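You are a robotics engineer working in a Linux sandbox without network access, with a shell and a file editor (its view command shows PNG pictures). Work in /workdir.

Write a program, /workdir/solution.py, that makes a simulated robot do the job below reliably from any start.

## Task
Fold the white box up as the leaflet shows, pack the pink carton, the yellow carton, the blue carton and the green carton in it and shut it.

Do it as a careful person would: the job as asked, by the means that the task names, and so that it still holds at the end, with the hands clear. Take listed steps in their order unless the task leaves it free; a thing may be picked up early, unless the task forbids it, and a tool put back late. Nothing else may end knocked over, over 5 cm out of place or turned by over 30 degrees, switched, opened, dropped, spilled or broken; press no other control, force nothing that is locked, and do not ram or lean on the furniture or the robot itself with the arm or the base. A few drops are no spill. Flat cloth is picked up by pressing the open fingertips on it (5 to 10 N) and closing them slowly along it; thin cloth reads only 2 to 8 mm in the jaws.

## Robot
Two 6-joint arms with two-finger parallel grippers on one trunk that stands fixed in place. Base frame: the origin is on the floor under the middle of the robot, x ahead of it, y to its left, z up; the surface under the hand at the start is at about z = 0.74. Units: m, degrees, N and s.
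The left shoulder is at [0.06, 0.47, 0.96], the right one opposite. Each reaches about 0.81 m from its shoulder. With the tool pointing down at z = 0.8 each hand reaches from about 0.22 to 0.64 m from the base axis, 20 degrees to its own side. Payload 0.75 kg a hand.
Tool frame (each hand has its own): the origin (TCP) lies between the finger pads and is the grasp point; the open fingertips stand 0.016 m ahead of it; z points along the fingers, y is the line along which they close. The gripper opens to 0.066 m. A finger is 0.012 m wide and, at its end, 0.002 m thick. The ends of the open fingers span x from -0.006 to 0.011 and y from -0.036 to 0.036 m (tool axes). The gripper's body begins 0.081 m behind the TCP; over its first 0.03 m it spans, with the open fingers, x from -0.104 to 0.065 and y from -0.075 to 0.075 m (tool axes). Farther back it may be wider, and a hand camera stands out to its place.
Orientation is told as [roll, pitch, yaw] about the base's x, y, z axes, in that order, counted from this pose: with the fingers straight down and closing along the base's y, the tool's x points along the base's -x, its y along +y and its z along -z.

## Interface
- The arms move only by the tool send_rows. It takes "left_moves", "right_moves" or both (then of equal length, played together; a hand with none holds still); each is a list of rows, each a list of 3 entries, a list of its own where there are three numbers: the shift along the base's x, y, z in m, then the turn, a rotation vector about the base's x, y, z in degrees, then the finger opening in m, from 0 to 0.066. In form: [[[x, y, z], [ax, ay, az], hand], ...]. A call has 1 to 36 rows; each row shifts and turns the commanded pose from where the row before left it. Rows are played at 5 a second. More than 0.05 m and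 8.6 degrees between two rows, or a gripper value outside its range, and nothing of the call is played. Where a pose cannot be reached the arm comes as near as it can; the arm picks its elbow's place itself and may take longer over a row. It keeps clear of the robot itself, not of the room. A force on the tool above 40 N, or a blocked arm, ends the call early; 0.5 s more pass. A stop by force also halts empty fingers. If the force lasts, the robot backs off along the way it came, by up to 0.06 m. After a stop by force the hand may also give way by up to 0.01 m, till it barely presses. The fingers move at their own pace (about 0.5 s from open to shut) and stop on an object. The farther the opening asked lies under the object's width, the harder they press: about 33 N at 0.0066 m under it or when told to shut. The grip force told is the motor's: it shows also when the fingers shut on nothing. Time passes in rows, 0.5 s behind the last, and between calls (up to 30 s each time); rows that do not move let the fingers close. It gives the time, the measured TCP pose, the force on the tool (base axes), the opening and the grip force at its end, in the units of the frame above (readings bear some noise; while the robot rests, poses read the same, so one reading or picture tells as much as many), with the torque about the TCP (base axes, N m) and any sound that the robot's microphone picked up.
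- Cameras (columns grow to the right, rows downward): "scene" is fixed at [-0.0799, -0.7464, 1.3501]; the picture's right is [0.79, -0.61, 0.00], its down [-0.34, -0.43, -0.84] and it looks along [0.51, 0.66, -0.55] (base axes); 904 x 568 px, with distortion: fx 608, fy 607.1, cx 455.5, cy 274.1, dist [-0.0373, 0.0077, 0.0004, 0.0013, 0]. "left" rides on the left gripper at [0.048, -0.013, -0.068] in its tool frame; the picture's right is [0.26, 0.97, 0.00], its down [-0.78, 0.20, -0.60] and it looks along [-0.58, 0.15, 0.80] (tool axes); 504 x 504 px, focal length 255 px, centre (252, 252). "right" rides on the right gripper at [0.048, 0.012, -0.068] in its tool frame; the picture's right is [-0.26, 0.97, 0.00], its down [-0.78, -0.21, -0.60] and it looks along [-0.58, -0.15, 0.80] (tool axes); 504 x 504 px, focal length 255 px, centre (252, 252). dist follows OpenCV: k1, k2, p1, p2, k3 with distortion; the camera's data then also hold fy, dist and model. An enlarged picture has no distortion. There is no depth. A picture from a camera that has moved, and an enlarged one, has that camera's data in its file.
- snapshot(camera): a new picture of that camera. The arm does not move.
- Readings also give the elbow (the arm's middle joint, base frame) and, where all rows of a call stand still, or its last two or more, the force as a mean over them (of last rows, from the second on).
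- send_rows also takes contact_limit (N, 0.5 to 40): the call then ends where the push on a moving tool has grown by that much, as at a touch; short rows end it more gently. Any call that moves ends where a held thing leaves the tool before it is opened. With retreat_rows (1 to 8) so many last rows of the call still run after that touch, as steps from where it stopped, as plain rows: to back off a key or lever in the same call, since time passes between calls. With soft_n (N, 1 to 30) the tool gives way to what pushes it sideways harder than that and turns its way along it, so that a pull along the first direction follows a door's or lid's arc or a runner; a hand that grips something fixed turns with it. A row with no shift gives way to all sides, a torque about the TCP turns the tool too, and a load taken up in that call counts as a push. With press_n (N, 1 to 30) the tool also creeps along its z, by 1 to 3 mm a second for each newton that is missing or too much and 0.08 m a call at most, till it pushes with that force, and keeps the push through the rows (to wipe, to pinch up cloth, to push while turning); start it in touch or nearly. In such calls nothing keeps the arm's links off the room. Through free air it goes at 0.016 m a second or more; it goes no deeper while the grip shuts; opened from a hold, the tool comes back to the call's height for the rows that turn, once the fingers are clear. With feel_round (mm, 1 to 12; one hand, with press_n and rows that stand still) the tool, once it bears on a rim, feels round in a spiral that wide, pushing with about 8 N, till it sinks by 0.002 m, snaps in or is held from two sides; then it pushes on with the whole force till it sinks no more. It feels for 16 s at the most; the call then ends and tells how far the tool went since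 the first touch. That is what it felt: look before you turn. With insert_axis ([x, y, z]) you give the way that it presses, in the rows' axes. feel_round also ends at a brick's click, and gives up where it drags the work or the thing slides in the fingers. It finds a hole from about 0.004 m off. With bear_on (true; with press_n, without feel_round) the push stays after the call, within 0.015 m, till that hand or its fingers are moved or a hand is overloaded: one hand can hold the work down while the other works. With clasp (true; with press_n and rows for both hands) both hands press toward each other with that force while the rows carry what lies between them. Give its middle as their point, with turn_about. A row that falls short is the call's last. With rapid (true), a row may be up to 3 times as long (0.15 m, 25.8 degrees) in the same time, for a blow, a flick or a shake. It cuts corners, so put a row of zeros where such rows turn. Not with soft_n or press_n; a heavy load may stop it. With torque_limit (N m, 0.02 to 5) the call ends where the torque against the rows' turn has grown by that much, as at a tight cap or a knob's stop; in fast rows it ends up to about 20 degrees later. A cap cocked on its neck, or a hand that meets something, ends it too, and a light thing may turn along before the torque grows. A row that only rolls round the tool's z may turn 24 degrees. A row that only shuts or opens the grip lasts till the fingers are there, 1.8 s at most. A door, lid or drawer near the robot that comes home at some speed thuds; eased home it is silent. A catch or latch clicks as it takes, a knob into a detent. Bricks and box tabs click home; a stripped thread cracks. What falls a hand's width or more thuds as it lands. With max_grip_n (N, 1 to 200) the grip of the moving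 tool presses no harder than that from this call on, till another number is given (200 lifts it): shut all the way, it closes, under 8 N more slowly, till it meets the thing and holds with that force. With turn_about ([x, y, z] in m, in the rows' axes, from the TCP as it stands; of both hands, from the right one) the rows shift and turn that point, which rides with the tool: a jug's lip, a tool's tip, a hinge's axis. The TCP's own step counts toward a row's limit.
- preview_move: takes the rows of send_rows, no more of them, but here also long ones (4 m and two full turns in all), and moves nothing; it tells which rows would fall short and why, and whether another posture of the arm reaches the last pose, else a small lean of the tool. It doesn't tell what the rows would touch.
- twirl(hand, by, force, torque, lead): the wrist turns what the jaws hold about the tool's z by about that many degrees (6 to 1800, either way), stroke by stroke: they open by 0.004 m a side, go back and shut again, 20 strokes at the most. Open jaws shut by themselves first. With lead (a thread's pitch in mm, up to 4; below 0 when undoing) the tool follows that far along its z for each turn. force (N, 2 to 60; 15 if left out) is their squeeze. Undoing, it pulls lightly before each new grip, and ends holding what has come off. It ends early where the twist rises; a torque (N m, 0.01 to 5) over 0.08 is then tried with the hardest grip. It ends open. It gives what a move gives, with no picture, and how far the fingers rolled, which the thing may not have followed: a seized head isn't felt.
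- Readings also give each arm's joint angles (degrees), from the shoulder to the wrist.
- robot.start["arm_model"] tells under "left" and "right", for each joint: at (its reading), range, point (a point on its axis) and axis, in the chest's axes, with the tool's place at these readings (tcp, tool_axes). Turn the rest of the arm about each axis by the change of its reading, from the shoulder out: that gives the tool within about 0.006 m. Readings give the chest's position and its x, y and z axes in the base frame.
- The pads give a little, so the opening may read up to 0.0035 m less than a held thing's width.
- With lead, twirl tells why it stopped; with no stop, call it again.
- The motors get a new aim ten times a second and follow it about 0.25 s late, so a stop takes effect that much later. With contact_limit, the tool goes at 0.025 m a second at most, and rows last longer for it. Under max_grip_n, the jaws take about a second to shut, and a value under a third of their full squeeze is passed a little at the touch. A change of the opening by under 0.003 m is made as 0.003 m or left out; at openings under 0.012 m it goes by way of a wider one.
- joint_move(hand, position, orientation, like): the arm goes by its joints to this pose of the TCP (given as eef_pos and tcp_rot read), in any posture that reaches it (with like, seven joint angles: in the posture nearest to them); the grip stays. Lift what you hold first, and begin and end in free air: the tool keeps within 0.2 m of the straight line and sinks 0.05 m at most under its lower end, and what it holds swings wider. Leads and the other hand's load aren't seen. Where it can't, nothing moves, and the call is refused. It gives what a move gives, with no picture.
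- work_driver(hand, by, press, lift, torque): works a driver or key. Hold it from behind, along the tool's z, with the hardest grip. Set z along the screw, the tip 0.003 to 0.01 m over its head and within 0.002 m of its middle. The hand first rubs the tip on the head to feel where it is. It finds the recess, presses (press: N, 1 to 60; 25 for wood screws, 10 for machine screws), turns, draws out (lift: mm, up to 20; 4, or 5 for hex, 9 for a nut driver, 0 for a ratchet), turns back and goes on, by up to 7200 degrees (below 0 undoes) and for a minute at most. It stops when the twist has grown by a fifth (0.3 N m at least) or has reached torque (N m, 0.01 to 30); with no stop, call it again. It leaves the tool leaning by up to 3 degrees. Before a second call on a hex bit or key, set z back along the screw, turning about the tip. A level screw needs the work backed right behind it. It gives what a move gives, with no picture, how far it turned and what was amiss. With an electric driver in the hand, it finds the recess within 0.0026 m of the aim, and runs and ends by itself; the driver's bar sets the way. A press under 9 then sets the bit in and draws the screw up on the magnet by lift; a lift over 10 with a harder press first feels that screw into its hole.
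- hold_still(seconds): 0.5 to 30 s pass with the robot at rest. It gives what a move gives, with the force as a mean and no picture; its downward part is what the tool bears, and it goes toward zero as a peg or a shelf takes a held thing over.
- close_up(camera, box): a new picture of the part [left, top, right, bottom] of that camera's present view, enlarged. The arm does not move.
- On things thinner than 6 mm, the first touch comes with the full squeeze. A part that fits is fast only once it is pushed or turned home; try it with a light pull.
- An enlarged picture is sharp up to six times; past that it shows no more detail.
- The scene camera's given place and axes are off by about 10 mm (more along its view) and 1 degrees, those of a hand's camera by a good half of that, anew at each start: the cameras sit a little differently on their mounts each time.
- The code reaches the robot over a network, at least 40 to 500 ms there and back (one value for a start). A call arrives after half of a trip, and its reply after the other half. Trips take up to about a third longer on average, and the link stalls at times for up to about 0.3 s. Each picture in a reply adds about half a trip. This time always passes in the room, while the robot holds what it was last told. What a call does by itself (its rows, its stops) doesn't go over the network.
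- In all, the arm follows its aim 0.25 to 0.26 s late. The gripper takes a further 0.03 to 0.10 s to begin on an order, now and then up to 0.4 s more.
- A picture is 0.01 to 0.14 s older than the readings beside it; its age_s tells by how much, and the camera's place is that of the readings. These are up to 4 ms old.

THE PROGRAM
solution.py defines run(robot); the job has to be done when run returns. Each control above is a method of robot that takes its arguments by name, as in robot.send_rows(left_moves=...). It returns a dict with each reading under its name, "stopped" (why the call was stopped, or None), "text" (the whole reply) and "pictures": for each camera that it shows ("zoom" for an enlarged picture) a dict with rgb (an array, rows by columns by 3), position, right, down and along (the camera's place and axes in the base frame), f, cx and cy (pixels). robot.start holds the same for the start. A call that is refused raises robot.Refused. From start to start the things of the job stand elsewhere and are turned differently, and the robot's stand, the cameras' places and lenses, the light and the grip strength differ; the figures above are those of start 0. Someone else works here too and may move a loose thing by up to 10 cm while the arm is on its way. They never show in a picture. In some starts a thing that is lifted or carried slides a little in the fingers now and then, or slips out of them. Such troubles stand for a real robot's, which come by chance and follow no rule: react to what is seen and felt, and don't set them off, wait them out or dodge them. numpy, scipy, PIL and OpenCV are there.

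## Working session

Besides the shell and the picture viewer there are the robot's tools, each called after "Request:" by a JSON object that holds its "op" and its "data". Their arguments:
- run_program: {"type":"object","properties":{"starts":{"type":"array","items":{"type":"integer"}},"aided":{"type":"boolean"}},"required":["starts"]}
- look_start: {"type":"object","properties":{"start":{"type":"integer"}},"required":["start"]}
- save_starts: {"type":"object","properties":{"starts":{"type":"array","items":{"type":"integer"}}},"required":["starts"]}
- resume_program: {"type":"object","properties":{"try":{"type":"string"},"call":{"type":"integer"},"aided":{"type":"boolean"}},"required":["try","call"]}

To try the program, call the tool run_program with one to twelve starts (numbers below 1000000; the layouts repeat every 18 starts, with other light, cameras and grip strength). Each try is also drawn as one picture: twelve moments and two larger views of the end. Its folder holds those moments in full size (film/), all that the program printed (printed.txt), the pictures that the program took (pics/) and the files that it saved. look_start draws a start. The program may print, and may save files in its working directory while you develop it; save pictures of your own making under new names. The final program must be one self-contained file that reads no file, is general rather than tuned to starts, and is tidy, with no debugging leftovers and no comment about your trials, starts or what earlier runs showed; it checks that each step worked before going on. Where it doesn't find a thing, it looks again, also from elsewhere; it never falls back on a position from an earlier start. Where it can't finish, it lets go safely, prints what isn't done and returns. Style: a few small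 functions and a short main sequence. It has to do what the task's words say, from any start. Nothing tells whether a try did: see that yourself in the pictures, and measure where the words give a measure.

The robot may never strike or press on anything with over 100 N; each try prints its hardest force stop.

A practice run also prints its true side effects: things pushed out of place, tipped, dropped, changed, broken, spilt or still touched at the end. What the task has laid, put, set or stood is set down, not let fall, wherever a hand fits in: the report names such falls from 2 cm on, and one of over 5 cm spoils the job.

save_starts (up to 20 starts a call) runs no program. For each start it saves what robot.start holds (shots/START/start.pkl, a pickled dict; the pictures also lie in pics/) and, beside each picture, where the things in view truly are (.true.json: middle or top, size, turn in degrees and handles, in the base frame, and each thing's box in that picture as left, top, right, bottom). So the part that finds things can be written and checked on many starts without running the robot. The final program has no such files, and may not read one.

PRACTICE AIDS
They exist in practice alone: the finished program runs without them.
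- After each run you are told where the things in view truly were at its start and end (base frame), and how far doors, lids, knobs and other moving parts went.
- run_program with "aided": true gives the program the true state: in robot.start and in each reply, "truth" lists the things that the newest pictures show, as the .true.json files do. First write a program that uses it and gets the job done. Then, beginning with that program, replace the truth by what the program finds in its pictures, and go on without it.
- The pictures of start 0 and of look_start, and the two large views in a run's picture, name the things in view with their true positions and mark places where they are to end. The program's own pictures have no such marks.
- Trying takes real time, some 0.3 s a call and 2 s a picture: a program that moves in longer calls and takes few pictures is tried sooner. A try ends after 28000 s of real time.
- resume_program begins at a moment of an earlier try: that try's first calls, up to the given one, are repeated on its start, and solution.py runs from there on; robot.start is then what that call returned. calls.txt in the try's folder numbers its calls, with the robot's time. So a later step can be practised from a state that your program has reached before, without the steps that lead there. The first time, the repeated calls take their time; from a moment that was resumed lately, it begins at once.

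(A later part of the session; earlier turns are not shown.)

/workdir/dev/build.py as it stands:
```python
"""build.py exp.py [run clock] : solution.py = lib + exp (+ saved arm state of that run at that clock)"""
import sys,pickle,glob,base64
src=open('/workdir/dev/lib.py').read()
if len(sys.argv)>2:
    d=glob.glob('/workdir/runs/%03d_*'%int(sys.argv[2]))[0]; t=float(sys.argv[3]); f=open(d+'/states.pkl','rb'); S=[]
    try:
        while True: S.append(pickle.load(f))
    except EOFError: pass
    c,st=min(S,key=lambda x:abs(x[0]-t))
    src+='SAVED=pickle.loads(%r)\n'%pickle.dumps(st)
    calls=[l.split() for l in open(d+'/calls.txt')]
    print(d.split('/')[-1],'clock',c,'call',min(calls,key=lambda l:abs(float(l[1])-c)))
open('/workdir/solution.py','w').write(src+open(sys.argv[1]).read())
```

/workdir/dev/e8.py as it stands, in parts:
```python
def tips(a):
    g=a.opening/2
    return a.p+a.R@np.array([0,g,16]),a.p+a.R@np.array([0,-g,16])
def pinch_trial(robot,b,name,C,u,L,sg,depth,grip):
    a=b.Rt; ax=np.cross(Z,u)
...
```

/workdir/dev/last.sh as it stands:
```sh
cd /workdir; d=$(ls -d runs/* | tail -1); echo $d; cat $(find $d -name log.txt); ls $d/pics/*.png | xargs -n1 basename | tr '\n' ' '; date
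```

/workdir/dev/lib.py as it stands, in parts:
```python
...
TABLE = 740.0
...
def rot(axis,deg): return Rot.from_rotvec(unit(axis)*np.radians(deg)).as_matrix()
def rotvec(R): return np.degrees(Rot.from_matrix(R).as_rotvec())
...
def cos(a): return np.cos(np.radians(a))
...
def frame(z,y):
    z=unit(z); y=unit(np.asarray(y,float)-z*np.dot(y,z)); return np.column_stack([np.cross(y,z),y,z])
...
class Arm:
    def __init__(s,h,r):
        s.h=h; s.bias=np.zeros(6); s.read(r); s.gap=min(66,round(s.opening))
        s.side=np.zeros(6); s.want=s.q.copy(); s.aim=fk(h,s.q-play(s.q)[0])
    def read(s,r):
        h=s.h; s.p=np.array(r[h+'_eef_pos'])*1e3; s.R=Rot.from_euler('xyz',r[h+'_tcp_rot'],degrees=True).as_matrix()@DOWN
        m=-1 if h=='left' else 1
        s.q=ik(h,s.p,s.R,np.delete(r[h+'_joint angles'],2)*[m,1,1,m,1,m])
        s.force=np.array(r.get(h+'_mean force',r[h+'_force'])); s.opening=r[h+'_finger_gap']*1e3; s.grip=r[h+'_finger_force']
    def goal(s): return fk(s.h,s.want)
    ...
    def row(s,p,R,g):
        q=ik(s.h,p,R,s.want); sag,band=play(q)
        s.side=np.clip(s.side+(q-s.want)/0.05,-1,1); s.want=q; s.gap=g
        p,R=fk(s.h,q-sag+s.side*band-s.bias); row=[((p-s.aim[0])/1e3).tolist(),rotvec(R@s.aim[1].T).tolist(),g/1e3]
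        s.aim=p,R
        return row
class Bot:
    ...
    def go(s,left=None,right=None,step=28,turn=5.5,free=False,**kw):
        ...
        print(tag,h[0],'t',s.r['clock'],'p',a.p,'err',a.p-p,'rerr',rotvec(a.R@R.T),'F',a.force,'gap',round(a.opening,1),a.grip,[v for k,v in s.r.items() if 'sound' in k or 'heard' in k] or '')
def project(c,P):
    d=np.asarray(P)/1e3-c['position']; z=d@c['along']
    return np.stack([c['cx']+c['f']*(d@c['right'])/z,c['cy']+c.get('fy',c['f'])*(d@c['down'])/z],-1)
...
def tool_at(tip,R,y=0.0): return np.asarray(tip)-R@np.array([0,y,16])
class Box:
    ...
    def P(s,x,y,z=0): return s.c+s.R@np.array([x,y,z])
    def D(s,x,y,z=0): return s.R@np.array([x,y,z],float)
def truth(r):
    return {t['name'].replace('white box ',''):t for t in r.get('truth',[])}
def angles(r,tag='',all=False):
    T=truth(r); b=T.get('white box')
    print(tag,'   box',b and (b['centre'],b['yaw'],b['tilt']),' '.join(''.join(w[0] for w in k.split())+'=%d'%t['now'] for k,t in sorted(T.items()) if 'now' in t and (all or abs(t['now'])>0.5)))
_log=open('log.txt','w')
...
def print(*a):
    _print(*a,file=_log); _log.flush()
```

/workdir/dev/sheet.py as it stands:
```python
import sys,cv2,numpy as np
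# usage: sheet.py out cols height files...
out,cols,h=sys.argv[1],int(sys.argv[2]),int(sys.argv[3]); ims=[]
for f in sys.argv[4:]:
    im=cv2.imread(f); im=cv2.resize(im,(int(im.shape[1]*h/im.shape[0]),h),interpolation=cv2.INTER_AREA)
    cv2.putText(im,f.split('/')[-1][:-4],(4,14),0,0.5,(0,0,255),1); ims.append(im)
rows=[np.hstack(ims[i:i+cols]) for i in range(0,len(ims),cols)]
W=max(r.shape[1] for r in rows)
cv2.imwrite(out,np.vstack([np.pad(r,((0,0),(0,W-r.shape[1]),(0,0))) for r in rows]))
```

Request:
{"op": "run_program", "data": {"starts": [10], "aided": true}}

```text
start 10: the program ran to its end; ended at 55 s after 39 calls; force stops 1, the hardest at 58 N; side effects: none; picture: runs/013_start10/film.png
truly, at the start (base frame, m): white box middle [0.31, -0.148, 0.741], turned -167.0 degrees; pink carton middle [0.562, 0.123, 0.76], turned 68.0 degrees; white box inside top [0.311, -0.149, 0.743], turned -167.0 degrees; yellow carton middle [0.523, 0.198, 0.76], turned 58.0 degrees; blue carton middle [0.44, 0.183, 0.76], turned 61.0 degrees; green carton middle [0.401, 0.258, 0.76], turned 71.0 degrees; order board middle [0.49, 0.186, 0.744], turned 64.0 degrees; white box front wall middle [0.285, -0.042, 0.741], turned to -0.0 degrees (shut 90.0, open 0.0); white box left front ear middle [0.405, -0.014, 0.741], turned to -0.0 degrees (shut 90.0, open 0.0); white box wall top middle [0.278, -0.013, 0.741], turned to -0.0 degrees (shut 90.0, open 0.0); white box inner wall middle [0.271, 0.015, 0.741], turned to -0.0 degrees (shut 90.0, open 0.0); white box left side middle [0.43, -0.119, 0.741], turned to 0.0 degrees (shut 90.0, open 0.0); white box right side middle [0.191, -0.176, 0.741], turned to 0.0 degrees (shut 90.0, open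 0.0); white box left back ear middle [0.455, -0.224, 0.741], turned to 0.0 degrees (shut 90.0, open 0.0); white box back wall middle [0.336, -0.253, 0.741], turned to -0.0 degrees (shut 90.0, open 0.0); box leaflet middle [0.609, -0.245, 0.873], turned -83.0 degrees
truly, at the end (base frame, m): white box middle [0.299, -0.159, 0.742], turned -168.0 degrees; pink carton middle [0.562, 0.123, 0.76], turned 68.0 degrees; white box inside top [0.299, -0.161, 0.743], turned -168.0 degrees; yellow carton middle [0.523, 0.198, 0.76], turned 58.0 degrees; blue carton middle [0.44, 0.183, 0.76], turned 61.0 degrees; green carton middle [0.401, 0.258, 0.76], turned 71.0 degrees; white box lid flap middle [0.361, -0.463, 0.742], turned to 1.3 degrees (shut 90.0, open 0.0); white box lid middle [0.341, -0.366, 0.741], turned to 0.0 degrees (shut 90.0, open 0.0); white box left lid wing middle [0.452, -0.347, 0.742], turned to 1.0 degrees (shut 90.0, open 0.0); white box right lid wing middle [0.232, -0.392, 0.742], turned to 0.1 degrees (shut 90.0, open 0.0); white box back wall middle [0.321, -0.265, 0.742], turned to -0.0 degrees (shut 90.0, open 0.0); white box left back ear middle [0.441, -0.24, 0.742], turned to 0.1 degrees (shut 90.0, open 0.0); order board middle [0.49, 0.186, 0.744], turned 64.0 degrees; box leaflet middle [0.609, -0.245, 0.873], turned -83.0 degrees; white box left side middle [0.42, -0.135, 0.742], turned to 0.0 degrees (shut 90.0, open 0.0); white box left front ear middle [0.398, -0.029, 0.742], turned to 0.0 degrees (shut 90.0, open 0.0)
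truly, parts that move: white box front wall turns from 90 (shut) to 0 (open) degrees: -0 at the start, -0 to -0 on the way, 0 at the end; white box left front ear turns from 90 (shut) to 0 (open) degrees: -0 at the start, -0 to -0 on the way, 0 at the end; white box wall top turns from 90 (shut) to 0 (open) degrees: -0 at the start, -0 to -0 on the way, -0 at the end; white box inner wall turns from 90 (shut) to 0 (open) degrees: -0 at the start, -0 to -0 on the way, 0 at the end; white box left side turns from 90 (shut) to 0 (open) degrees: 0 at the start, 0 to 1 on the way, 0 at the end; white box right side turns from 90 (shut) to 0 (open) degrees: 0 at the start, 0 to 0 on the way, 0 at the end; white box left back ear turns from 90 (shut) to 0 (open) degrees: 0 at the start, 0 to 0.1 on the way, 0.1 at the end; white box back wall turns from 90 (shut) to 0 (open) degrees: -0 at the start, -0 to -0 on the way, -0 at the end
```

```bash
cd /workdir; dev/last.sh
```

```text
runs/013_start10
wing above t 5.4 out 49.9 13.4 in -15.3 22.5 roll 7.9 F [0.3 0.3 0.5] gap 65.9 0.0
    box ([0.31, -0.148, 0.741], -167.0, 0) 
wing outer t 6.8 out 48.8 0.5 in -15.6 9.6 roll 8.1 F [-6.  -0.4 12.4] gap 65.0 0.1
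wing inner t 8.8 out 50.9 14.7 in -14.0 3.2 roll -10.1 F [-5.5 -0.7 19.2] gap 65.9 0.0
balance 2.334763764675094
wing both t 10.6 out 48.1 0.4 in -16.4 3.0 roll 2.3 F [-10.2  -0.   18.2] gap 64.5 0.0
wing closing t 12.2 out 48.3 2.0 in -11.4 2.6 roll 0.6 F [ 1.6 -0.7  6.5] gap 59.7 3.4
    box ([0.311, -0.148, 0.742], -166.0, 0) llw=1
wing roll t 14.6 out 36.2 11.6 in -0.8 4.1 roll -11.5 F [-0.8 -0.2  1. ] gap 37.8 0.0
    box ([0.317, -0.148, 0.742], -166.0, 0) llw=1
wing roll t 17.0 out 13.5 7.2 in 13.5 7.2 roll -22.9 F [ 0.5 -0.1 -1.3] gap 0.0 14.4
    box ([0.32, -0.151, 0.742], -165.0, 0) llw=1
    box ([0.32, -0.151, 0.742], -165.0, 0) llw=1
wing open t 18.3 out 52.0 31.7 in -7.1 4.3 roll -24.9 F [ 2.4 -0.2  5. ] gap 65.1 0.0
    box ([0.314, -0.149, 0.742], -167.0, 0) llw=1
    box ([0.313, -0.149, 0.742], -167.0, 0) llw=1
    box ([0.313, -0.149, 0.742], -167.0, 0) llw=1
side above t 23.1 out 56.5 14.9 in -8.7 24.6 roll 8.5 F [0.3 1.4 0.2] gap 65.9 0.1
    box ([0.313, -0.149, 0.742], -167.0, 0) llw=1
side outer t 24.6 out 58.1 -0.5 in -6.5 8.9 roll 8.3 F [-5.  -1.7 10.6] gap 65.3 0.1
side inner t 26.6 out 59.7 13.7 in -5.2 2.4 roll -9.9 F [-5.2 -2.7 16.2] gap 65.9 0.0
balance 2.534034380300824
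side both t 28.4 out 60.4 -0.4 in -4.1 2.0 roll 2.1 F [-10.6  -5.6  19.5] gap 64.5 0.1
side closing t 30.0 out 54.9 1.6 in 8.0 1.8 roll 0.3 F [3.2 0.8 3.2] gap 46.9 2.2
    box ([0.313, -0.147, 0.741], -167.0, 0) llw=1 ls=1
side roll t 32.0 out 30.1 7.0 in 11.6 3.4 roll -11.2 F [0.7 0.5 1.9] gap 18.9 0.2
    box ([0.309, -0.148, 0.741], -167.0, 0) llw=1
side roll t 33.4 out 18.2 4.5 in 18.2 4.5 roll -23.1 F [2.1 2.5 2.1] gap 0.0 17.4
    box ([0.312, -0.149, 0.741], -167.0, 0) llw=1
    box ([0.312, -0.149, 0.741], -167.0, 0) llw=1
side open t 34.6 out 58.0 31.4 in -1.0 4.1 roll -24.8 F [3.7 0.7 6.7] gap 65.0 0.0
    box ([0.299, -0.15, 0.741], -168.0, 0) llw=1
    box ([0.296, -0.151, 0.742], -168.0, 0) llw=1
    box ([0.296, -0.151, 0.742], -168.0, 0) llw=1
flap above t 41.3 out 51.7 15.3 in -13.5 24.6 roll 8.1 F [0.4 0.6 0.4] gap 65.9 0.1
    box ([0.296, -0.151, 0.742], -168.0, 0) llw=1
flap outer t 42.9 out 50.8 0.4 in -13.8 9.6 roll 8.1 F [ 0.  -9.1 31.1] gap 65.3 0.1
flap inner t 44.8 out 48.8 14.9 in -15.5 3.1 roll -10.4 F [-1.8 -8.8 29.5] gap 65.4 0.0
balance 2.3445996119754535
flap both t 46.6 out 49.3 0.6 in -16.2 2.4 roll 1.5 F [ -2.7 -11.2  33.4] gap 65.6 0.0
flap closing t 48.2 out 48.6 1.0 in -9.5 2.4 roll 1.3 F [ 2.7 -4.2 19.1] gap 58.1 3.9
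    box ([0.297, -0.151, 0.742], -168.0, 0) llw=1
flap roll t 50.2 out 27.1 10.8 in -9.1 3.8 roll -11.0 F [-3.9 -0.8 20.3] gap 36.8 0.5
    box ([0.298, -0.153, 0.742], -168.0, 0) llw=1 lf=1
flap roll t 52.0 out 11.0 9.5 in 1.2 5.4 roll -22.9 F [-1.6  0.2  5.3] gap 10.7 0.3
    box ([0.298, -0.161, 0.742], -168.0, 0) llw=1 lf=1
    box ([0.298, -0.162, 0.742], -168.0, 0) llw=1 lf=1
STOPPED stopped in row 1 (right hand): the force on the tool passed its limit at 58 N (the readings are from after the stop); the commanded pose is now the measured one []
flap open t 53.3 out 50.4 26.2 in 4.9 5.3 roll -24.7 F [ 5.7 -5.5 24.3] gap 50.1 0.1
    box ([0.299, -0.161, 0.741], -168.0, 0) llw=1 lf=1
    box ([0.299, -0.159, 0.742], -168.0, 0) llw=1 lf=1
    box ([0.299, -0.159, 0.742], -168.0, 0) llw=1 lf=1
000_left.png 000_right.png 000_scene.png 004_right.png 013_right.png 016_right.png 020_right.png 029_right.png 032_right.png 036_right.png 045_right.png 048_right.png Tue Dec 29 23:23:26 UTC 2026
```

```bash
cd /workdir; python3 dev/sheet.py pics/s.png 4 380 runs/013*/pics/0{04,13,16,20,29,36,45,48}_right.png; cat runs/013*/printed.txt | head; tail -c 1500 runs/013*/calls.txt
```

```text
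1 4.4 s send_rows
2 5.4 s send_rows
3 5.4 s snapshot
4 6.8 s send_rows
5 8.8 s send_rows
6 10.6 s send_rows
7 12.2 s send_rows
8 14.6 s send_rows
9 17.0 s send_rows
10 17.1 s snapshot
11 18.3 s send_rows
12 19.9 s send_rows
13 19.9 s snapshot
14 22.2 s send_rows
15 23.1 s send_rows
16 23.2 s snapshot
17 24.6 s send_rows
18 26.6 s send_rows
19 28.4 s send_rows
20 30.0 s send_rows
21 32.0 s send_rows
22 33.4 s send_rows
23 33.5 s snapshot
24 34.6 s send_rows
25 36.2 s send_rows
26 36.3 s snapshot
27 40.3 s send_rows
28 41.3 s send_rows
29 41.3 s snapshot
30 42.9 s send_rows
31 44.8 s send_rows
32 46.6 s send_rows
33 48.2 s send_rows
34 50.2 s send_rows
35 52.0 s send_rows
36 52.1 s snapshot
37 53.3 s send_rows
38 55.0 s send_rows
39 55.1 s snapshot
```

View /workdir/pics/s.png

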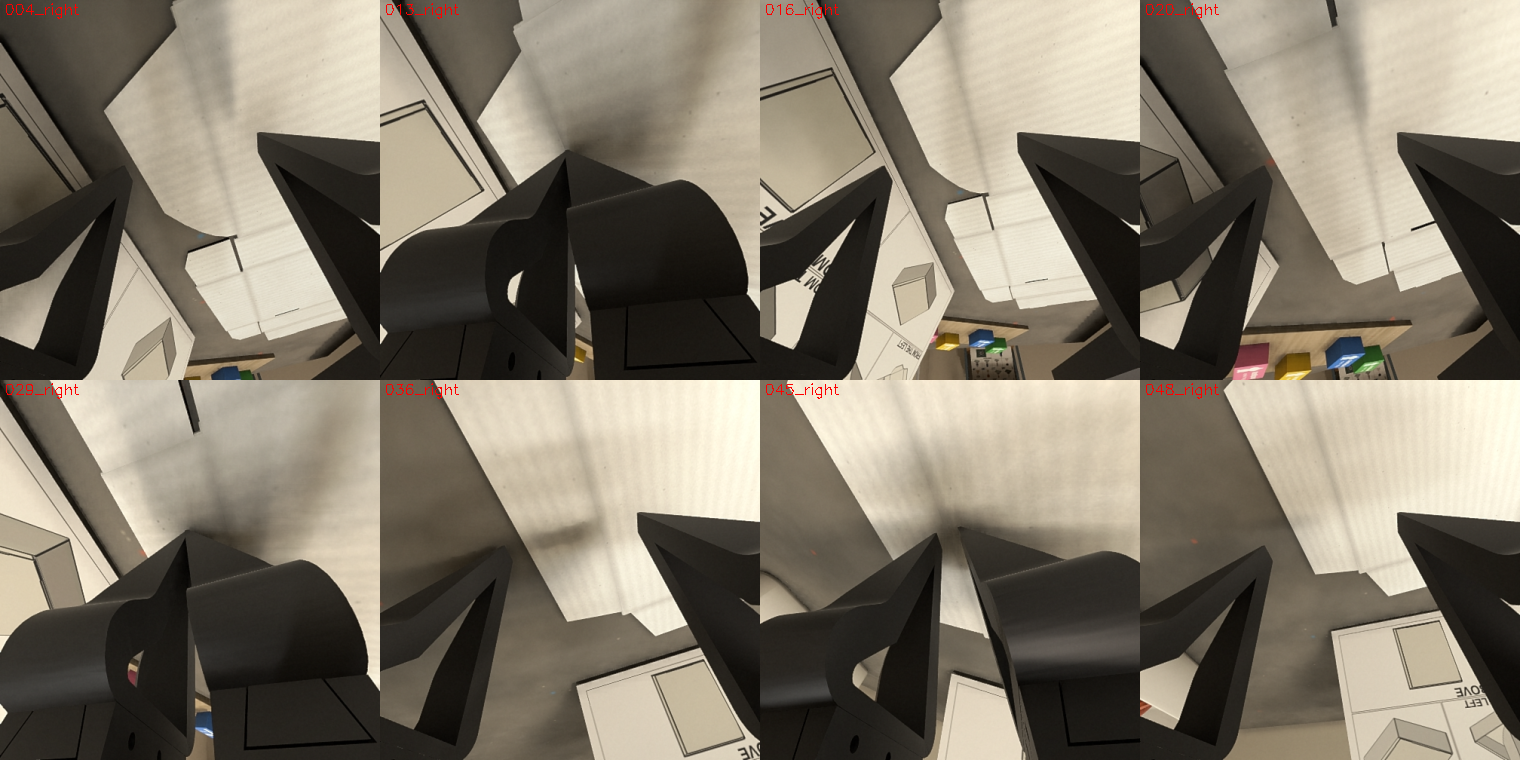

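```bash
cd /workdir; python3 - <<'EOF'
s=open('dev/lib.py').read()
s=s.replace("s.side=np.clip(s.side+(q-s.want)/0.05,-1,1); s.want=q","s.side=s.side if s.frozen else np.clip(s.side+(q-s.want)/0.05,-1,1); s.want=q")
s=s.replace("s.h=h; s.bias","s.h=h; s.frozen=False; s.bias")
s=s.replace("+'=%d'%t['now']","+'=%.1f'%t['now']").replace("abs(t['now'])>0.5","abs(t['now'])>0.25")
s=s.replace("def project(","""def tips(a):
    g=a.opening/2
    return a.p+a.R@np.array([0,g,16]),a.p+a.R@np.array([0,-g,16])
def project(""")
open('dev/lib.py','w').write(s)
EOF
cat > dev/e9.py <<'EOF'
def pinch_trial(robot,b,name,C,u,L,sg,depth,pics):
    a=b.Rt; ax=np.cross(Z,u)
    RR=lambda r:rot(ax,r)@frame(-Z,sg*u)
    def at(s,z,r,side,g=66,cmd=None):
        R=RR(r); return (tool_at(C+u*s+Z*z,R,side*sg*g/2),R,g if cmd is None else cmd)
    def rep(tag):
        o,i=tips(a)[::sg]; T=truth(b.r); t=T.get('white box')
        print(tag,'out %.1f %.1f in %.1f %.1f'%((o-C)@u,o[2]-TABLE,(i-C)@u,i[2]-TABLE),'roll %.1f'%(rotvec(a.R@RR(0).T)@ax),'F',np.array([a.force@u,a.force@ax,a.force[2]]),'gap %.1f'%a.opening,a.grip,'ang',T.get(name,{}).get('now'),t and '%.0f'%((np.array(t['centre'])*1e3-C)@u))
        return o[2]-TABLE,i[2]-TABLE
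    so=L+6; si=so-66
    b.go(right=[at(so,60,8,1)],free=True); b.go(right=[at(so,15,8,1)],free=True); print(name)
    robot.snapshot(camera='right')
    b.go(right=[at(so,-3,8,1)],step=6); ho,_=rep('outer')
    b.go(right=[at(so,10,0,1),at(si,12,-8,-1),at(si,0,-8,-1)],step=6); _,hi=rep('inner')
    rb=np.degrees((hi-ho)/66)
    b.go(right=[at(si,12,rb,-1),at(si,hi+2,rb-0.7,-1)],step=6); a.frozen=True
    b.go(right=[at(si,hi-depth,rb-0.7,-1)],step=4); rep('both')
    if pics: robot.snapshot(camera='right')
    b.go(right=[at(si+k*1.5,hi-depth,rb-0.7,-1,66-k*3) for k in range(1,4)]); rep('closing')
    if pics: robot.snapshot(camera='right')
    g=57; r=rb-0.7
    for k in range(4):
        b.go(right=[at(si+4.5,hi-depth,r-j*(1+k*0.5),-1,g-3*(j>0)) for j in range(1,4)]); g-=3; r-=3*(1+k*0.5); rep('roll')
        if pics and k in (0,3): robot.snapshot(camera='right')
    a.frozen=False
    b.go(right=[at(si+4.5,20,r,-1,g)]); rep('up')
    b.go(right=[at(si,70,0,-1)]); rep('away')
    r=robot.snapshot(camera='right'); angles(r)
    return r
def run(robot):
    b=Bot(robot)
    def box(r,B=None):
        t=truth(r).get('white box'); return Box(t['centre'],t['yaw']) if t else B
    B=box(robot.start)
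    r=pinch_trial(robot,b,'left lid wing',B.P(-92.2,227),B.D(-1,0),45,-1,10,True); B=box(r,B)
    r=pinch_trial(robot,b,'lid flap',B.P(0,287.5),B.D(0,1),44,-1,7,True)
EOF
python3 dev/build.py dev/e9.py
```

```text
(no output)
```

Request:
{"op": "run_program", "data": {"starts": [10], "aided": true}}

```text
start 10: the program ran to its end; ended at 45 s after 38 calls; force stops 1, the hardest at 44 N; side effects: none; picture: runs/014_start10/film.png
truly, at the start (base frame, m): white box middle [0.31, -0.148, 0.741], turned -167.0 degrees; pink carton middle [0.562, 0.123, 0.76], turned 68.0 degrees; white box inside top [0.311, -0.149, 0.743], turned -167.0 degrees; yellow carton middle [0.523, 0.198, 0.76], turned 58.0 degrees; blue carton middle [0.44, 0.183, 0.76], turned 61.0 degrees; green carton middle [0.401, 0.258, 0.76], turned 71.0 degrees; order board middle [0.49, 0.186, 0.744], turned 64.0 degrees; white box front wall middle [0.285, -0.042, 0.741], turned to -0.0 degrees (shut 90.0, open 0.0); white box left front ear middle [0.405, -0.014, 0.741], turned to -0.0 degrees (shut 90.0, open 0.0); white box wall top middle [0.278, -0.013, 0.741], turned to -0.0 degrees (shut 90.0, open 0.0); white box inner wall middle [0.271, 0.015, 0.741], turned to -0.0 degrees (shut 90.0, open 0.0); white box left side middle [0.43, -0.119, 0.741], turned to 0.0 degrees (shut 90.0, open 0.0); white box right side middle [0.191, -0.176, 0.741], turned to 0.0 degrees (shut 90.0, open 0.0); white box left back ear middle [0.455, -0.224, 0.741], turned to 0.0 degrees (shut 90.0, open 0.0); white box back wall middle [0.336, -0.253, 0.741], turned to -0.0 degrees (shut 90.0, open 0.0); box leaflet middle [0.609, -0.245, 0.873], turned -83.0 degrees
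truly, at the end (base frame, m): white box middle [0.313, -0.145, 0.742], turned -167.0 degrees; pink carton middle [0.562, 0.123, 0.76], turned 68.0 degrees; white box inside top [0.313, -0.146, 0.743], turned -167.0 degrees; yellow carton middle [0.523, 0.198, 0.76], turned 58.0 degrees; blue carton middle [0.44, 0.183, 0.76], turned 61.0 degrees; green carton middle [0.401, 0.258, 0.76], turned 71.0 degrees; white box lid flap middle [0.382, -0.447, 0.742], turned to 0.6 degrees (shut 90.0, open 0.0); white box lid middle [0.36, -0.351, 0.741], turned to 0.0 degrees (shut 90.0, open 0.0); white box left lid wing middle [0.47, -0.329, 0.742], turned to 1.1 degrees (shut 90.0, open 0.0); white box right lid wing middle [0.251, -0.379, 0.742], turned to 0.1 degrees (shut 90.0, open 0.0); white box back wall middle [0.337, -0.25, 0.742], turned to -0.0 degrees (shut 90.0, open 0.0); white box left back ear middle [0.457, -0.222, 0.742], turned to 0.0 degrees (shut 90.0, open 0.0); white box right back ear middle [0.217, -0.277, 0.742], turned to 0.0 degrees (shut 90.0, open 0.0); order board middle [0.49, 0.186, 0.744], turned 64.0 degrees; box leaflet middle [0.609, -0.245, 0.873], turned -83.0 degrees; white box left side middle [0.433, -0.117, 0.742], turned to 0.0 degrees (shut 90.0, open 0.0)
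truly, parts that move: white box front wall turns from 90 (shut) to 0 (open) degrees: -0 at the start, -0 to -0 on the way, -0 at the end; white box left front ear turns from 90 (shut) to 0 (open) degrees: -0 at the start, -0 to -0 on the way, -0 at the end; white box wall top turns from 90 (shut) to 0 (open) degrees: -0 at the start, -0 to -0 on the way, -0 at the end; white box inner wall turns from 90 (shut) to 0 (open) degrees: -0 at the start, -0 to -0 on the way, -0 at the end; white box left side turns from 90 (shut) to 0 (open) degrees: 0 at the start, 0 to 0 on the way, 0 at the end; white box right side turns from 90 (shut) to 0 (open) degrees: 0 at the start, 0 to 0 on the way, 0 at the end; white box left back ear turns from 90 (shut) to 0 (open) degrees: 0 at the start, 0 to 0 on the way, 0 at the end; white box back wall turns from 90 (shut) to 0 (open) degrees: -0 at the start, -0.1 to -0 on the way, -0 at the end
```

```bash
cd /workdir; dev/last.sh
```

```text
runs/014_start10
left lid wing
outer out 47.8 0.5 in -16.1 9.8 roll 8.3 F [-7.3 -0.7 12.8] gap 64.6 0.1 ang -0.0 -92
inner out 50.6 12.1 in -14.6 3.0 roll -7.9 F [-4.8 -0.7 17.4] gap 65.9 0.1 ang 0.0 -92
both out 50.0 0.3 in -15.9 2.3 roll 1.7 F [-10.2  -1.3  26.7] gap 65.9 0.2 ang 0.1 -92
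closing out 48.7 0.5 in -14.5 2.1 roll 1.5 F [-9.5 -0.1 30.7] gap 63.2 19.0 ang 0.4 -91
roll out 47.8 4.2 in -8.7 2.4 roll -1.9 F [-8.  -0.3 31.6] gap 56.5 8.4 ang 3.6 -91
roll out 43.9 8.8 in -8.3 2.6 roll -6.7 F [-10.2  -0.4  34.2] gap 52.5 3.9 ang 1.2 -91
STOPPED stopped in row 3 (right hand): the force on the tool passed its limit at 44 N (the readings are from after the stop); the commanded pose is now the measured one []
roll out 42.0 15.3 in -6.6 4.6 roll -12.4 F [-0.6 -0.7 -0.6] gap 49.8 0.0 ang 1.2 -90
roll out 41.6 19.5 in -0.5 4.2 roll -19.9 F [-3.1  2.1 11.7] gap 44.8 0.0 ang 1.2 -88
up out 37.8 41.3 in -4.3 26.4 roll -19.5 F [ 1.8  0.6 -2. ] gap 44.6 0.1 ang 1.2 -88
away out 57.1 79.3 in -8.7 78.5 roll -0.7 F [-2.6 -0.2 -0.3] gap 65.8 0.0 ang 1.2 -88
    box ([0.314, -0.148, 0.742], -167.0, 0) llw=1.2
lid flap
outer out 49.7 0.5 in -14.8 9.4 roll 7.8 F [-1.5 -4.9 19. ] gap 65.1 0.1 ang 0.1 -287
inner out 49.8 11.9 in -14.9 3.0 roll -7.8 F [-0.5 -4.6 21.3] gap 65.4 0.1 ang 0.1 -287
both out 50.1 0.6 in -15.2 2.2 roll 1.4 F [-1.2 -9.6 30.9] gap 65.4 0.0 ang 0.1 -287
closing out 50.0 0.7 in -8.4 1.9 roll 1.2 F [ 0.5 -8.7 29.2] gap 58.4 5.9 ang 0.1 -285
roll out 46.9 3.3 in -8.1 1.9 roll -1.4 F [ 2.1 -9.5 35.8] gap 55.0 1.5 ang 3.1 -285
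roll out 45.7 8.1 in -8.2 2.7 roll -5.7 F [ 1.5 -7.4 35.7] gap 54.2 10.1 ang 8.3 -285
roll out 44.0 14.4 in -8.6 3.5 roll -11.7 F [ 2.5 -4.8 28.4] gap 53.8 18.1 ang 15.9 -285
roll out 36.5 18.6 in -4.9 4.3 roll -19.1 F [ 4.2  0.1 24.5] gap 43.8 0.0 ang 0.6 -289
up out 32.0 32.6 in -10.9 17.8 roll -19.1 F [-0.3  2.  -0.9] gap 45.4 0.1 ang 0.6 -291
away out 50.0 68.8 in -15.9 69.0 roll 0.2 F [ 0.1 -0.2 -2.3] gap 65.9 0.1 ang 0.6 -291
    box ([0.313, -0.145, 0.742], -167.0, 0) llw=1.1 lf=0.6
000_left.png 000_right.png 000_scene.png 004_right.png 010_right.png 013_right.png 015_right.png 020_right.png 023_right.png 027_right.png 033_right.png 035_right.png 037_right.png 042_right.png 046_right.png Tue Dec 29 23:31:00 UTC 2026
```

```bash
cd /workdir; tail -14 runs/014*/calls.txt; cat > dev/e10.py <<'EOF'
def run(robot):
    b=Bot(robot); a=b.Rt; B=Box((0.3125,-0.1455),-167); u=B.D(0,1); C=B.P(0,287.5); sg=-1; name='lid flap'; ax=np.cross(Z,u)
    RR=lambda r:rot(ax,r)@frame(-Z,sg*u)
    def rep(tag):
        o,i=tips(a)[::sg]; T=truth(b.r); t=T.get('white box')
        print(tag,'out %.1f %.1f in %.1f %.1f'%((o-C)@u,o[2]-TABLE,(i-C)@u,i[2]-TABLE),'roll %.1f'%(rotvec(a.R@RR(0).T)@ax),'F',np.array([a.force@u,a.force@ax,a.force[2]]),'gap %.1f'%a.opening,a.grip,'ang',T.get(name,{}).get('now'),t and '%.0f'%((np.array(t['centre'])*1e3-C)@u))
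    p,R=a.goal(); piv=p+R@np.array([0,-sg*(a.opening/2+2),16])+1.5*Z
    r=rotvec(R@RR(0).T)@ax; rep('start')
    for k in range(10):
        r-=4.5; R=RR(r)
        b.go(right=[(piv-R@np.array([0,-sg*(a.opening/2+2),16]),R,max(0,a.opening-6))],turn=2,max_grip_n=11); rep('roll')
        if k in (3,6): robot.snapshot(camera='right')
        if truth(b.r).get(name,{}).get('now',9)<2: break
    b.go(right=[(None,None,66)],max_grip_n=200); rep('open')
    for i in range(3): b.r=robot.hold_still(seconds=1); rep('wait')
    a.frozen=False
    b.go(right=[(a.p+60*Z,None,None)]); rep('away')
    angles(robot.snapshot(camera='right'))
EOF
python3 dev/build.py dev/e10.py 14 39.9
```

```text
25 33.9 s send_rows
26 35.1 s send_rows
27 35.2 s snapshot
28 36.6 s send_rows
29 36.6 s snapshot
30 37.9 s send_rows
31 37.9 s snapshot
32 39.6 s send_rows
33 40.8 s send_rows
34 42.5 s send_rows
35 42.6 s snapshot
36 43.4 s send_rows
37 44.8 s send_rows
38 44.8 s snapshot
014_start10 clock 39.6 call ['32', '39.6', 's', 'send_rows']
```

Request:
{"op": "resume_program", "data": {"try": "014_start10", "call": 32, "aided": true}}

```text
start 10: the program ran to its end; ended at 49 s after 8 calls; force stops 1, the hardest at 44 N; side effects: none; picture: runs/015_start10/film.png
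truly, at the start (base frame, m): white box middle [0.31, -0.148, 0.741], turned -167.0 degrees; pink carton middle [0.562, 0.123, 0.76], turned 68.0 degrees; white box inside top [0.311, -0.149, 0.743], turned -167.0 degrees; yellow carton middle [0.523, 0.198, 0.76], turned 58.0 degrees; blue carton middle [0.44, 0.183, 0.76], turned 61.0 degrees; green carton middle [0.401, 0.258, 0.76], turned 71.0 degrees; order board middle [0.49, 0.186, 0.744], turned 64.0 degrees; white box front wall middle [0.285, -0.042, 0.741], turned to -0.0 degrees (shut 90.0, open 0.0); white box left front ear middle [0.405, -0.014, 0.741], turned to -0.0 degrees (shut 90.0, open 0.0); white box wall top middle [0.278, -0.013, 0.741], turned to -0.0 degrees (shut 90.0, open 0.0); white box inner wall middle [0.271, 0.015, 0.741], turned to -0.0 degrees (shut 90.0, open 0.0); white box left side middle [0.43, -0.119, 0.741], turned to 0.0 degrees (shut 90.0, open 0.0); white box right side middle [0.191, -0.176, 0.741], turned to 0.0 degrees (shut 90.0, open 0.0); white box left back ear middle [0.455, -0.224, 0.741], turned to 0.0 degrees (shut 90.0, open 0.0); white box back wall middle [0.336, -0.253, 0.741], turned to -0.0 degrees (shut 90.0, open 0.0); box leaflet middle [0.609, -0.245, 0.873], turned -83.0 degrees
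truly, at the end (base frame, m): white box middle [0.314, -0.148, 0.742], turned -167.0 degrees; pink carton middle [0.562, 0.123, 0.76], turned 68.0 degrees; white box inside top [0.314, -0.15, 0.743], turned -167.0 degrees; yellow carton middle [0.523, 0.198, 0.76], turned 58.0 degrees; blue carton middle [0.44, 0.183, 0.76], turned 61.0 degrees; green carton middle [0.401, 0.258, 0.76], turned 71.0 degrees; white box lid flap middle [0.384, -0.45, 0.742], turned to 0.1 degrees (shut 90.0, open 0.0); white box lid middle [0.362, -0.354, 0.741], turned to 0.0 degrees (shut 90.0, open 0.0); white box left lid wing middle [0.472, -0.332, 0.742], turned to 1.1 degrees (shut 90.0, open 0.0); white box right lid wing middle [0.253, -0.383, 0.742], turned to 0.1 degrees (shut 90.0, open 0.0); white box back wall middle [0.338, -0.254, 0.742], turned to -0.0 degrees (shut 90.0, open 0.0); white box left back ear middle [0.458, -0.225, 0.742], turned to 0.0 degrees (shut 90.0, open 0.0); white box right back ear middle [0.218, -0.281, 0.742], turned to 0.0 degrees (shut 90.0, open 0.0); order board middle [0.49, 0.186, 0.744], turned 64.0 degrees; box leaflet middle [0.609, -0.245, 0.873], turned -83.0 degrees; white box left side middle [0.434, -0.12, 0.742], turned to 0.0 degrees (shut 90.0, open 0.0)
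truly, parts that move: white box front wall turns from 90 (shut) to 0 (open) degrees: -0 at the start, -0 to -0 on the way, -0 at the end; white box left front ear turns from 90 (shut) to 0 (open) degrees: -0 at the start, -0 to -0 on the way, -0 at the end; white box wall top turns from 90 (shut) to 0 (open) degrees: -0 at the start, -0 to -0 on the way, -0 at the end; white box inner wall turns from 90 (shut) to 0 (open) degrees: -0 at the start, -0 to -0 on the way, -0 at the end; white box left side turns from 90 (shut) to 0 (open) degrees: 0 at the start, 0 to 0 on the way, 0 at the end; white box right side turns from 90 (shut) to 0 (open) degrees: 0 at the start, 0 to 0 on the way, 0 at the end; white box left back ear turns from 90 (shut) to 0 (open) degrees: 0 at the start, 0 to 0 on the way, 0 at the end; white box back wall turns from 90 (shut) to 0 (open) degrees: -0 at the start, -0.1 to -0 on the way, -0 at the end
```

```bash
cd /workdir; dev/last.sh
```

```text
runs/015_start10
start out 48.5 8.1 in -5.4 2.7 roll -5.7 F [ 1.5 -7.4 35.7] gap 54.2 10.1 ang 8.3 -283
roll out 47.4 12.7 in -5.9 3.2 roll -10.1 F [ 0.8 -4.8 28.1] gap 54.1 9.0 ang 13.6 -283
roll out 39.2 15.8 in -6.2 4.0 roll -14.6 F [-0.1 -2.8 21.5] gap 46.9 0.1 ang 0.1 -283
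open out 55.1 20.3 in -6.9 3.6 roll -15.1 F [ 3.9 -2.1 27.7] gap 64.2 0.1 ang 0.1 -284
wait out 55.1 20.3 in -6.9 3.6 roll -15.1 F [ 3.9 -2.1 27.7] gap 64.2 0.1 ang 0.1 -284
wait out 55.1 20.3 in -6.9 3.6 roll -15.1 F [ 3.9 -2.1 27.7] gap 64.2 0.1 ang 0.1 -284
wait out 55.1 20.3 in -6.9 3.6 roll -15.1 F [ 3.9 -2.1 27.7] gap 64.2 0.1 ang 0.1 -284
away out 54.0 78.1 in -9.8 61.6 roll -14.5 F [-0.2 -0.9 -2.4] gap 65.9 0.0 ang 0.1 -285
    box ([0.314, -0.148, 0.742], -167.0, 0) llw=1.1
049_right.png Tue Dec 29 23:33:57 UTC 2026
```

```bash
cd /workdir; cat > dev/e10.py <<'EOF'
def run(robot):
    b=Bot(robot); a=b.Rt; B=Box((0.3125,-0.1455),-167); u=B.D(0,1); C=B.P(0,287.5); sg=-1; name='lid flap'; ax=np.cross(Z,u)
    RR=lambda r:rot(ax,r)@frame(-Z,sg*u)
    def rep(tag):
        o,i=tips(a)[::sg]; T=truth(b.r); t=T.get('white box')
        print(tag,'out %.1f %.1f in %.1f %.1f'%((o-C)@u,o[2]-TABLE,(i-C)@u,i[2]-TABLE),'roll %.1f'%(rotvec(a.R@RR(0).T)@ax),'F',np.array([a.force@u,a.force@ax,a.force[2]]),'gap %.1f'%a.opening,a.grip,'ang',T.get(name,{}).get('now'),t and '%.0f'%((np.array(t['centre'])*1e3-C)@u))
    p,R=a.goal(); piv=p+R@np.array([0,-sg*(a.opening/2+2),16])+1*Z
    r=rotvec(R@RR(0).T)@ax; rep('start')
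    W=lambda r,g,c:(piv-RR(r)@np.array([0,-sg*(g/2+2),16]),RR(r),c)
    b.go(right=[W(r-0.5,56,48),W(r-1,55,48),W(r-2,54,48)]+[W(r-k*4.5,54-k*0.3,40) for k in range(1,10)],turn=8,step=45,max_grip_n=15); rep('roll')
    robot.snapshot(camera='right')
    b.go(right=[(None,None,66)],max_grip_n=200); rep('open')
    for i in range(2): b.r=robot.hold_still(seconds=1); rep('wait')
    a.frozen=False
    b.go(right=[(a.p+60*Z,None,None)]); rep('away')
    angles(robot.snapshot(camera='right'))
EOF
python3 dev/build.py dev/e10.py 14 36.6
```

```text
014_start10 clock 36.6 call ['28', '36.6', 's', 'send_rows']
```

Request:
{"op": "resume_program", "data": {"try": "014_start10", "call": 28, "aided": true}}

```text
start 10: the program ran to its end; ended at 45 s after 7 calls; force stops 2, the hardest at 48 N; side effects: none; picture: runs/016_start10/film.png
truly, at the start (base frame, m): white box middle [0.31, -0.148, 0.741], turned -167.0 degrees; pink carton middle [0.562, 0.123, 0.76], turned 68.0 degrees; white box inside top [0.311, -0.149, 0.743], turned -167.0 degrees; yellow carton middle [0.523, 0.198, 0.76], turned 58.0 degrees; blue carton middle [0.44, 0.183, 0.76], turned 61.0 degrees; green carton middle [0.401, 0.258, 0.76], turned 71.0 degrees; order board middle [0.49, 0.186, 0.744], turned 64.0 degrees; white box front wall middle [0.285, -0.042, 0.741], turned to -0.0 degrees (shut 90.0, open 0.0); white box left front ear middle [0.405, -0.014, 0.741], turned to -0.0 degrees (shut 90.0, open 0.0); white box wall top middle [0.278, -0.013, 0.741], turned to -0.0 degrees (shut 90.0, open 0.0); white box inner wall middle [0.271, 0.015, 0.741], turned to -0.0 degrees (shut 90.0, open 0.0); white box left side middle [0.43, -0.119, 0.741], turned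 to 0.0 degrees (shut 90.0, open 0.0); white box right side middle [0.191, -0.176, 0.741], turned to 0.0 degrees (shut 90.0, open 0.0); white box left back ear middle [0.455, -0.224, 0.741], turned to 0.0 degrees (shut 90.0, open 0.0); white box back wall middle [0.336, -0.253, 0.741], turned to -0.0 degrees (shut 90.0, open 0.0); box leaflet middle [0.609, -0.245, 0.873], turned -83.0 degrees
truly, at the end (base frame, m): white box middle [0.31, -0.151, 0.742], turned -167.0 degrees; pink carton middle [0.562, 0.123, 0.76], turned 68.0 degrees; white box inside top [0.311, -0.153, 0.743], turned -167.0 degrees; yellow carton middle [0.523, 0.198, 0.76], turned 58.0 degrees; blue carton middle [0.44, 0.183, 0.76], turned 61.0 degrees; green carton middle [0.401, 0.258, 0.76], turned 71.0 degrees; white box lid flap middle [0.38, -0.453, 0.745], turned to 7.8 degrees (shut 90.0, open 0.0); white box lid middle [0.358, -0.357, 0.741], turned to 0.0 degrees (shut 90.0, open 0.0); white box right lid wing middle [0.249, -0.386, 0.742], turned to 0.1 degrees (shut 90.0, open 0.0); white box left lid wing middle [0.468, -0.335, 0.742], turned to 1.1 degrees (shut 90.0, open 0.0); white box back wall middle [0.335, -0.257, 0.742], turned to -0.0 degrees (shut 90.0, open 0.0); white box right back ear middle [0.215, -0.284, 0.742], turned to 0.0 degrees (shut 90.0, open 0.0); white box left back ear middle [0.454, -0.228, 0.742], turned to 0.0 degrees (shut 90.0, open 0.0); order board middle [0.49, 0.186, 0.744], turned 64.0 degrees; box leaflet middle [0.609, -0.245, 0.873], turned -83.0 degrees; white box left side middle [0.43, -0.124, 0.742], turned to 0.0 degrees (shut 90.0, open 0.0)
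truly, parts that move: white box front wall turns from 90 (shut) to 0 (open) degrees: -0 at the start, -0 to -0 on the way, -0 at the end; white box left front ear turns from 90 (shut) to 0 (open) degrees: -0 at the start, -0 to -0 on the way, -0 at the end; white box wall top turns from 90 (shut) to 0 (open) degrees: -0 at the start, -0 to -0 on the way, -0 at the end; white box inner wall turns from 90 (shut) to 0 (open) degrees: -0 at the start, -0 to -0 on the way, -0 at the end; white box left side turns from 90 (shut) to 0 (open) degrees: 0 at the start, 0 to 0 on the way, 0 at the end; white box right side turns from 90 (shut) to 0 (open) degrees: 0 at the start, 0 to 0 on the way, 0 at the end; white box left back ear turns from 90 (shut) to 0 (open) degrees: 0 at the start, 0 to 0 on the way, 0 at the end; white box back wall turns from 90 (shut) to 0 (open) degrees: -0 at the start, -0.1 to -0 on the way, -0 at the end
```

```bash
cd /workdir; dev/last.sh
```

```text
runs/016_start10
start out 52.7 0.7 in -5.6 1.9 roll 1.2 F [ 0.5 -8.7 29.2] gap 58.4 5.9 ang 0.1 -283
roll out 24.7 29.8 in -5.9 5.7 roll -38.3 F [-0.3  5.6 13.6] gap 39.0 0.0 ang 7.8 -283
STOPPED stopped in row 1 (right hand): the force on the tool passed its limit at 48 N (the readings are from after the stop); the commanded pose is now the measured one []
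open out 42.2 46.2 in -3.7 7.2 roll -40.3 F [ 1.   3.  21.3] gap 60.2 0.0 ang 7.8 -283
wait out 42.2 46.2 in -3.7 7.2 roll -40.3 F [ 1.   3.  21.3] gap 60.2 0.0 ang 7.8 -283
wait out 42.2 46.2 in -3.7 7.2 roll -40.3 F [ 1.   3.  21.3] gap 60.2 0.0 ang 7.8 -283
away out 43.3 100.2 in -8.3 59.2 roll -38.5 F [ 0.3 -0.4 -1.9] gap 65.9 0.0 ang 7.8 -283
    box ([0.31, -0.151, 0.742], -167.0, 0) llw=1.1 lf=7.8
038_right.png 044_right.png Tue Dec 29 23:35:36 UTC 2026
```

```bash
cd /workdir; tail -4 runs/016*/calls.txt; cat > dev/e11.py <<'EOF'
def run(robot):
    b=Bot(robot); a=b.Rt; sg=-1; name='lid flap'
    robot.snapshot(camera='right')
    B=Box((0.310,-0.151),-167); u=B.D(0,1); C=B.P(0,287.5+2); ax=np.cross(Z,u)
    RR=lambda r:rot(ax,r)@frame(-Z,sg*u)
    def rep(tag):
        o,i=tips(a)[::sg]; T=truth(b.r); t=T.get('white box')
        print(tag,'out %.1f %.1f in %.1f %.1f'%((o-C)@u,o[2]-TABLE,(i-C)@u,i[2]-TABLE),'roll %.1f'%(rotvec(a.R@RR(0).T)@ax),'F',np.array([a.force@u,a.force@ax,a.force[2]]),'gap %.1f'%a.opening,a.grip,'ang',T.get(name,{}).get('now'),T.get('lid',{}).get('now'),t and '%.0f'%((np.array(t['centre'])*1e3-C)@u))
        return T.get(name,{}).get('now')
    W=lambda r,g,c,z,s=-12:(C+u*s+Z*z-RR(r)@np.array([0,-sg*(g/2+2),16]),RR(r),c)
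    b.go(right=[W(-1,66,66,50),W(-1,66,66,12)],free=True)
    for phi in (10,20,30,36,40,40):
        a.frozen=False
        b.go(right=[W(-1,66,66,6)]); a.frozen=True
        b.go(right=[W(-1,66,66,-2)]); th=rep('down')
        g=min(54,10+44*cos(th))
        b.go(right=[W(-1,60,60,-2),W(-1,g,g-3,-2)],max_grip_n=10); rep('pinch')
        for r in (phi*0.6,phi):
            g=a.opening
            b.go(right=[W(-r,g-2,max(0,g-10),-3)]); rep('roll')
        robot.snapshot(camera='right')
        g=a.opening
        b.go(right=[W(-phi/2,g,g,0),W(-1,g,min(66,g+12),3),W(-1,66,66,8)]); rep('SET')
    angles(robot.snapshot(camera='right'))
EOF
python3 dev/build.py dev/e11.py 16 45
```

```text
32 42.1 s hold_still
33 43.7 s hold_still
34 44.9 s send_rows
35 45.0 s snapshot
016_start10 clock 44.9 call ['34', '44.9', 's', 'send_rows']
```

Request:
{"op": "resume_program", "data": {"try": "016_start10", "call": 34, "aided": true}}

```text
start 10: the program ran to its end; ended at 94 s after 45 calls; force stops 2, the hardest at 48 N; side effects: none; picture: runs/017_start10/film.png
truly, at the start (base frame, m): white box middle [0.31, -0.148, 0.741], turned -167.0 degrees; pink carton middle [0.562, 0.123, 0.76], turned 68.0 degrees; white box inside top [0.311, -0.149, 0.743], turned -167.0 degrees; yellow carton middle [0.523, 0.198, 0.76], turned 58.0 degrees; blue carton middle [0.44, 0.183, 0.76], turned 61.0 degrees; green carton middle [0.401, 0.258, 0.76], turned 71.0 degrees; order board middle [0.49, 0.186, 0.744], turned 64.0 degrees; white box front wall middle [0.285, -0.042, 0.741], turned to -0.0 degrees (shut 90.0, open 0.0); white box left front ear middle [0.405, -0.014, 0.741], turned to -0.0 degrees (shut 90.0, open 0.0); white box wall top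 middle [0.278, -0.013, 0.741], turned to -0.0 degrees (shut 90.0, open 0.0); white box inner wall middle [0.271, 0.015, 0.741], turned to -0.0 degrees (shut 90.0, open 0.0); white box left side middle [0.43, -0.119, 0.741], turned to 0.0 degrees (shut 90.0, open 0.0); white box right side middle [0.191, -0.176, 0.741], turned to 0.0 degrees (shut 90.0, open 0.0); white box left back ear middle [0.455, -0.224, 0.741], turned to 0.0 degrees (shut 90.0, open 0.0); white box back wall middle [0.336, -0.253, 0.741], turned to -0.0 degrees (shut 90.0, open 0.0); box leaflet middle [0.609, -0.245, 0.873], turned -83.0 degrees
truly, at the end (base frame, m): white box middle [0.323, -0.133, 0.741], turned -169.0 degrees; pink carton middle [0.562, 0.123, 0.76], turned 68.0 degrees; white box inside top [0.323, -0.135, 0.743], turned -169.0 degrees; yellow carton middle [0.523, 0.198, 0.76], turned 58.0 degrees; blue carton middle [0.44, 0.183, 0.76], turned 61.0 degrees; green carton middle [0.401, 0.258, 0.76], turned 71.0 degrees; white box lid flap middle [0.384, -0.436, 0.745], turned to 8.0 degrees (shut 90.0, open 0.0); white box lid middle [0.364, -0.34, 0.742], turned to -0.0 degrees (shut 90.0, open 0.0); white box right lid wing middle [0.255, -0.365, 0.742], turned to 0.1 degrees (shut 90.0, open 0.0); white box left lid wing middle [0.475, -0.321, 0.742], turned to 1.1 degrees (shut 90.0, open 0.0); white box back wall middle [0.344, -0.239, 0.742], turned to 0.0 degrees (shut 90.0, open 0.0); white box right back ear middle [0.224, -0.262, 0.742], turned to 0.0 degrees (shut 90.0, open 0.0); order board middle [0.49, 0.186, 0.744], turned 64.0 degrees; white box left back ear middle [0.465, -0.214, 0.742], turned to 0.0 degrees (shut 90.0, open 0.0); box leaflet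 middle [0.609, -0.245, 0.873], turned -83.0 degrees; white box right side middle [0.202, -0.157, 0.742], turned to 0.0 degrees (shut 90.0, open 0.0)
truly, parts that move: white box front wall turns from 90 (shut) to 0 (open) degrees: -0 at the start, -0 to -0 on the way, -0 at the end; white box left front ear turns from 90 (shut) to 0 (open) degrees: -0 at the start, -0 to -0 on the way, -0 at the end; white box wall top turns from 90 (shut) to 0 (open) degrees: -0 at the start, -0 to -0 on the way, -0 at the end; white box inner wall turns from 90 (shut) to 0 (open) degrees: -0 at the start, -0 to -0 on the way, -0 at the end; white box left side turns from 90 (shut) to 0 (open) degrees: 0 at the start, 0 to 0 on the way, 0 at the end; white box right side turns from 90 (shut) to 0 (open) degrees: 0 at the start, 0 to 0 on the way, 0 at the end; white box left back ear turns from 90 (shut) to 0 (open) degrees: 0 at the start, 0 to 0 on the way, 0 at the end; white box back wall turns from 90 (shut) to 0 (open) degrees: -0 at the start, -0 to 0.1 on the way, 0 at the end
```

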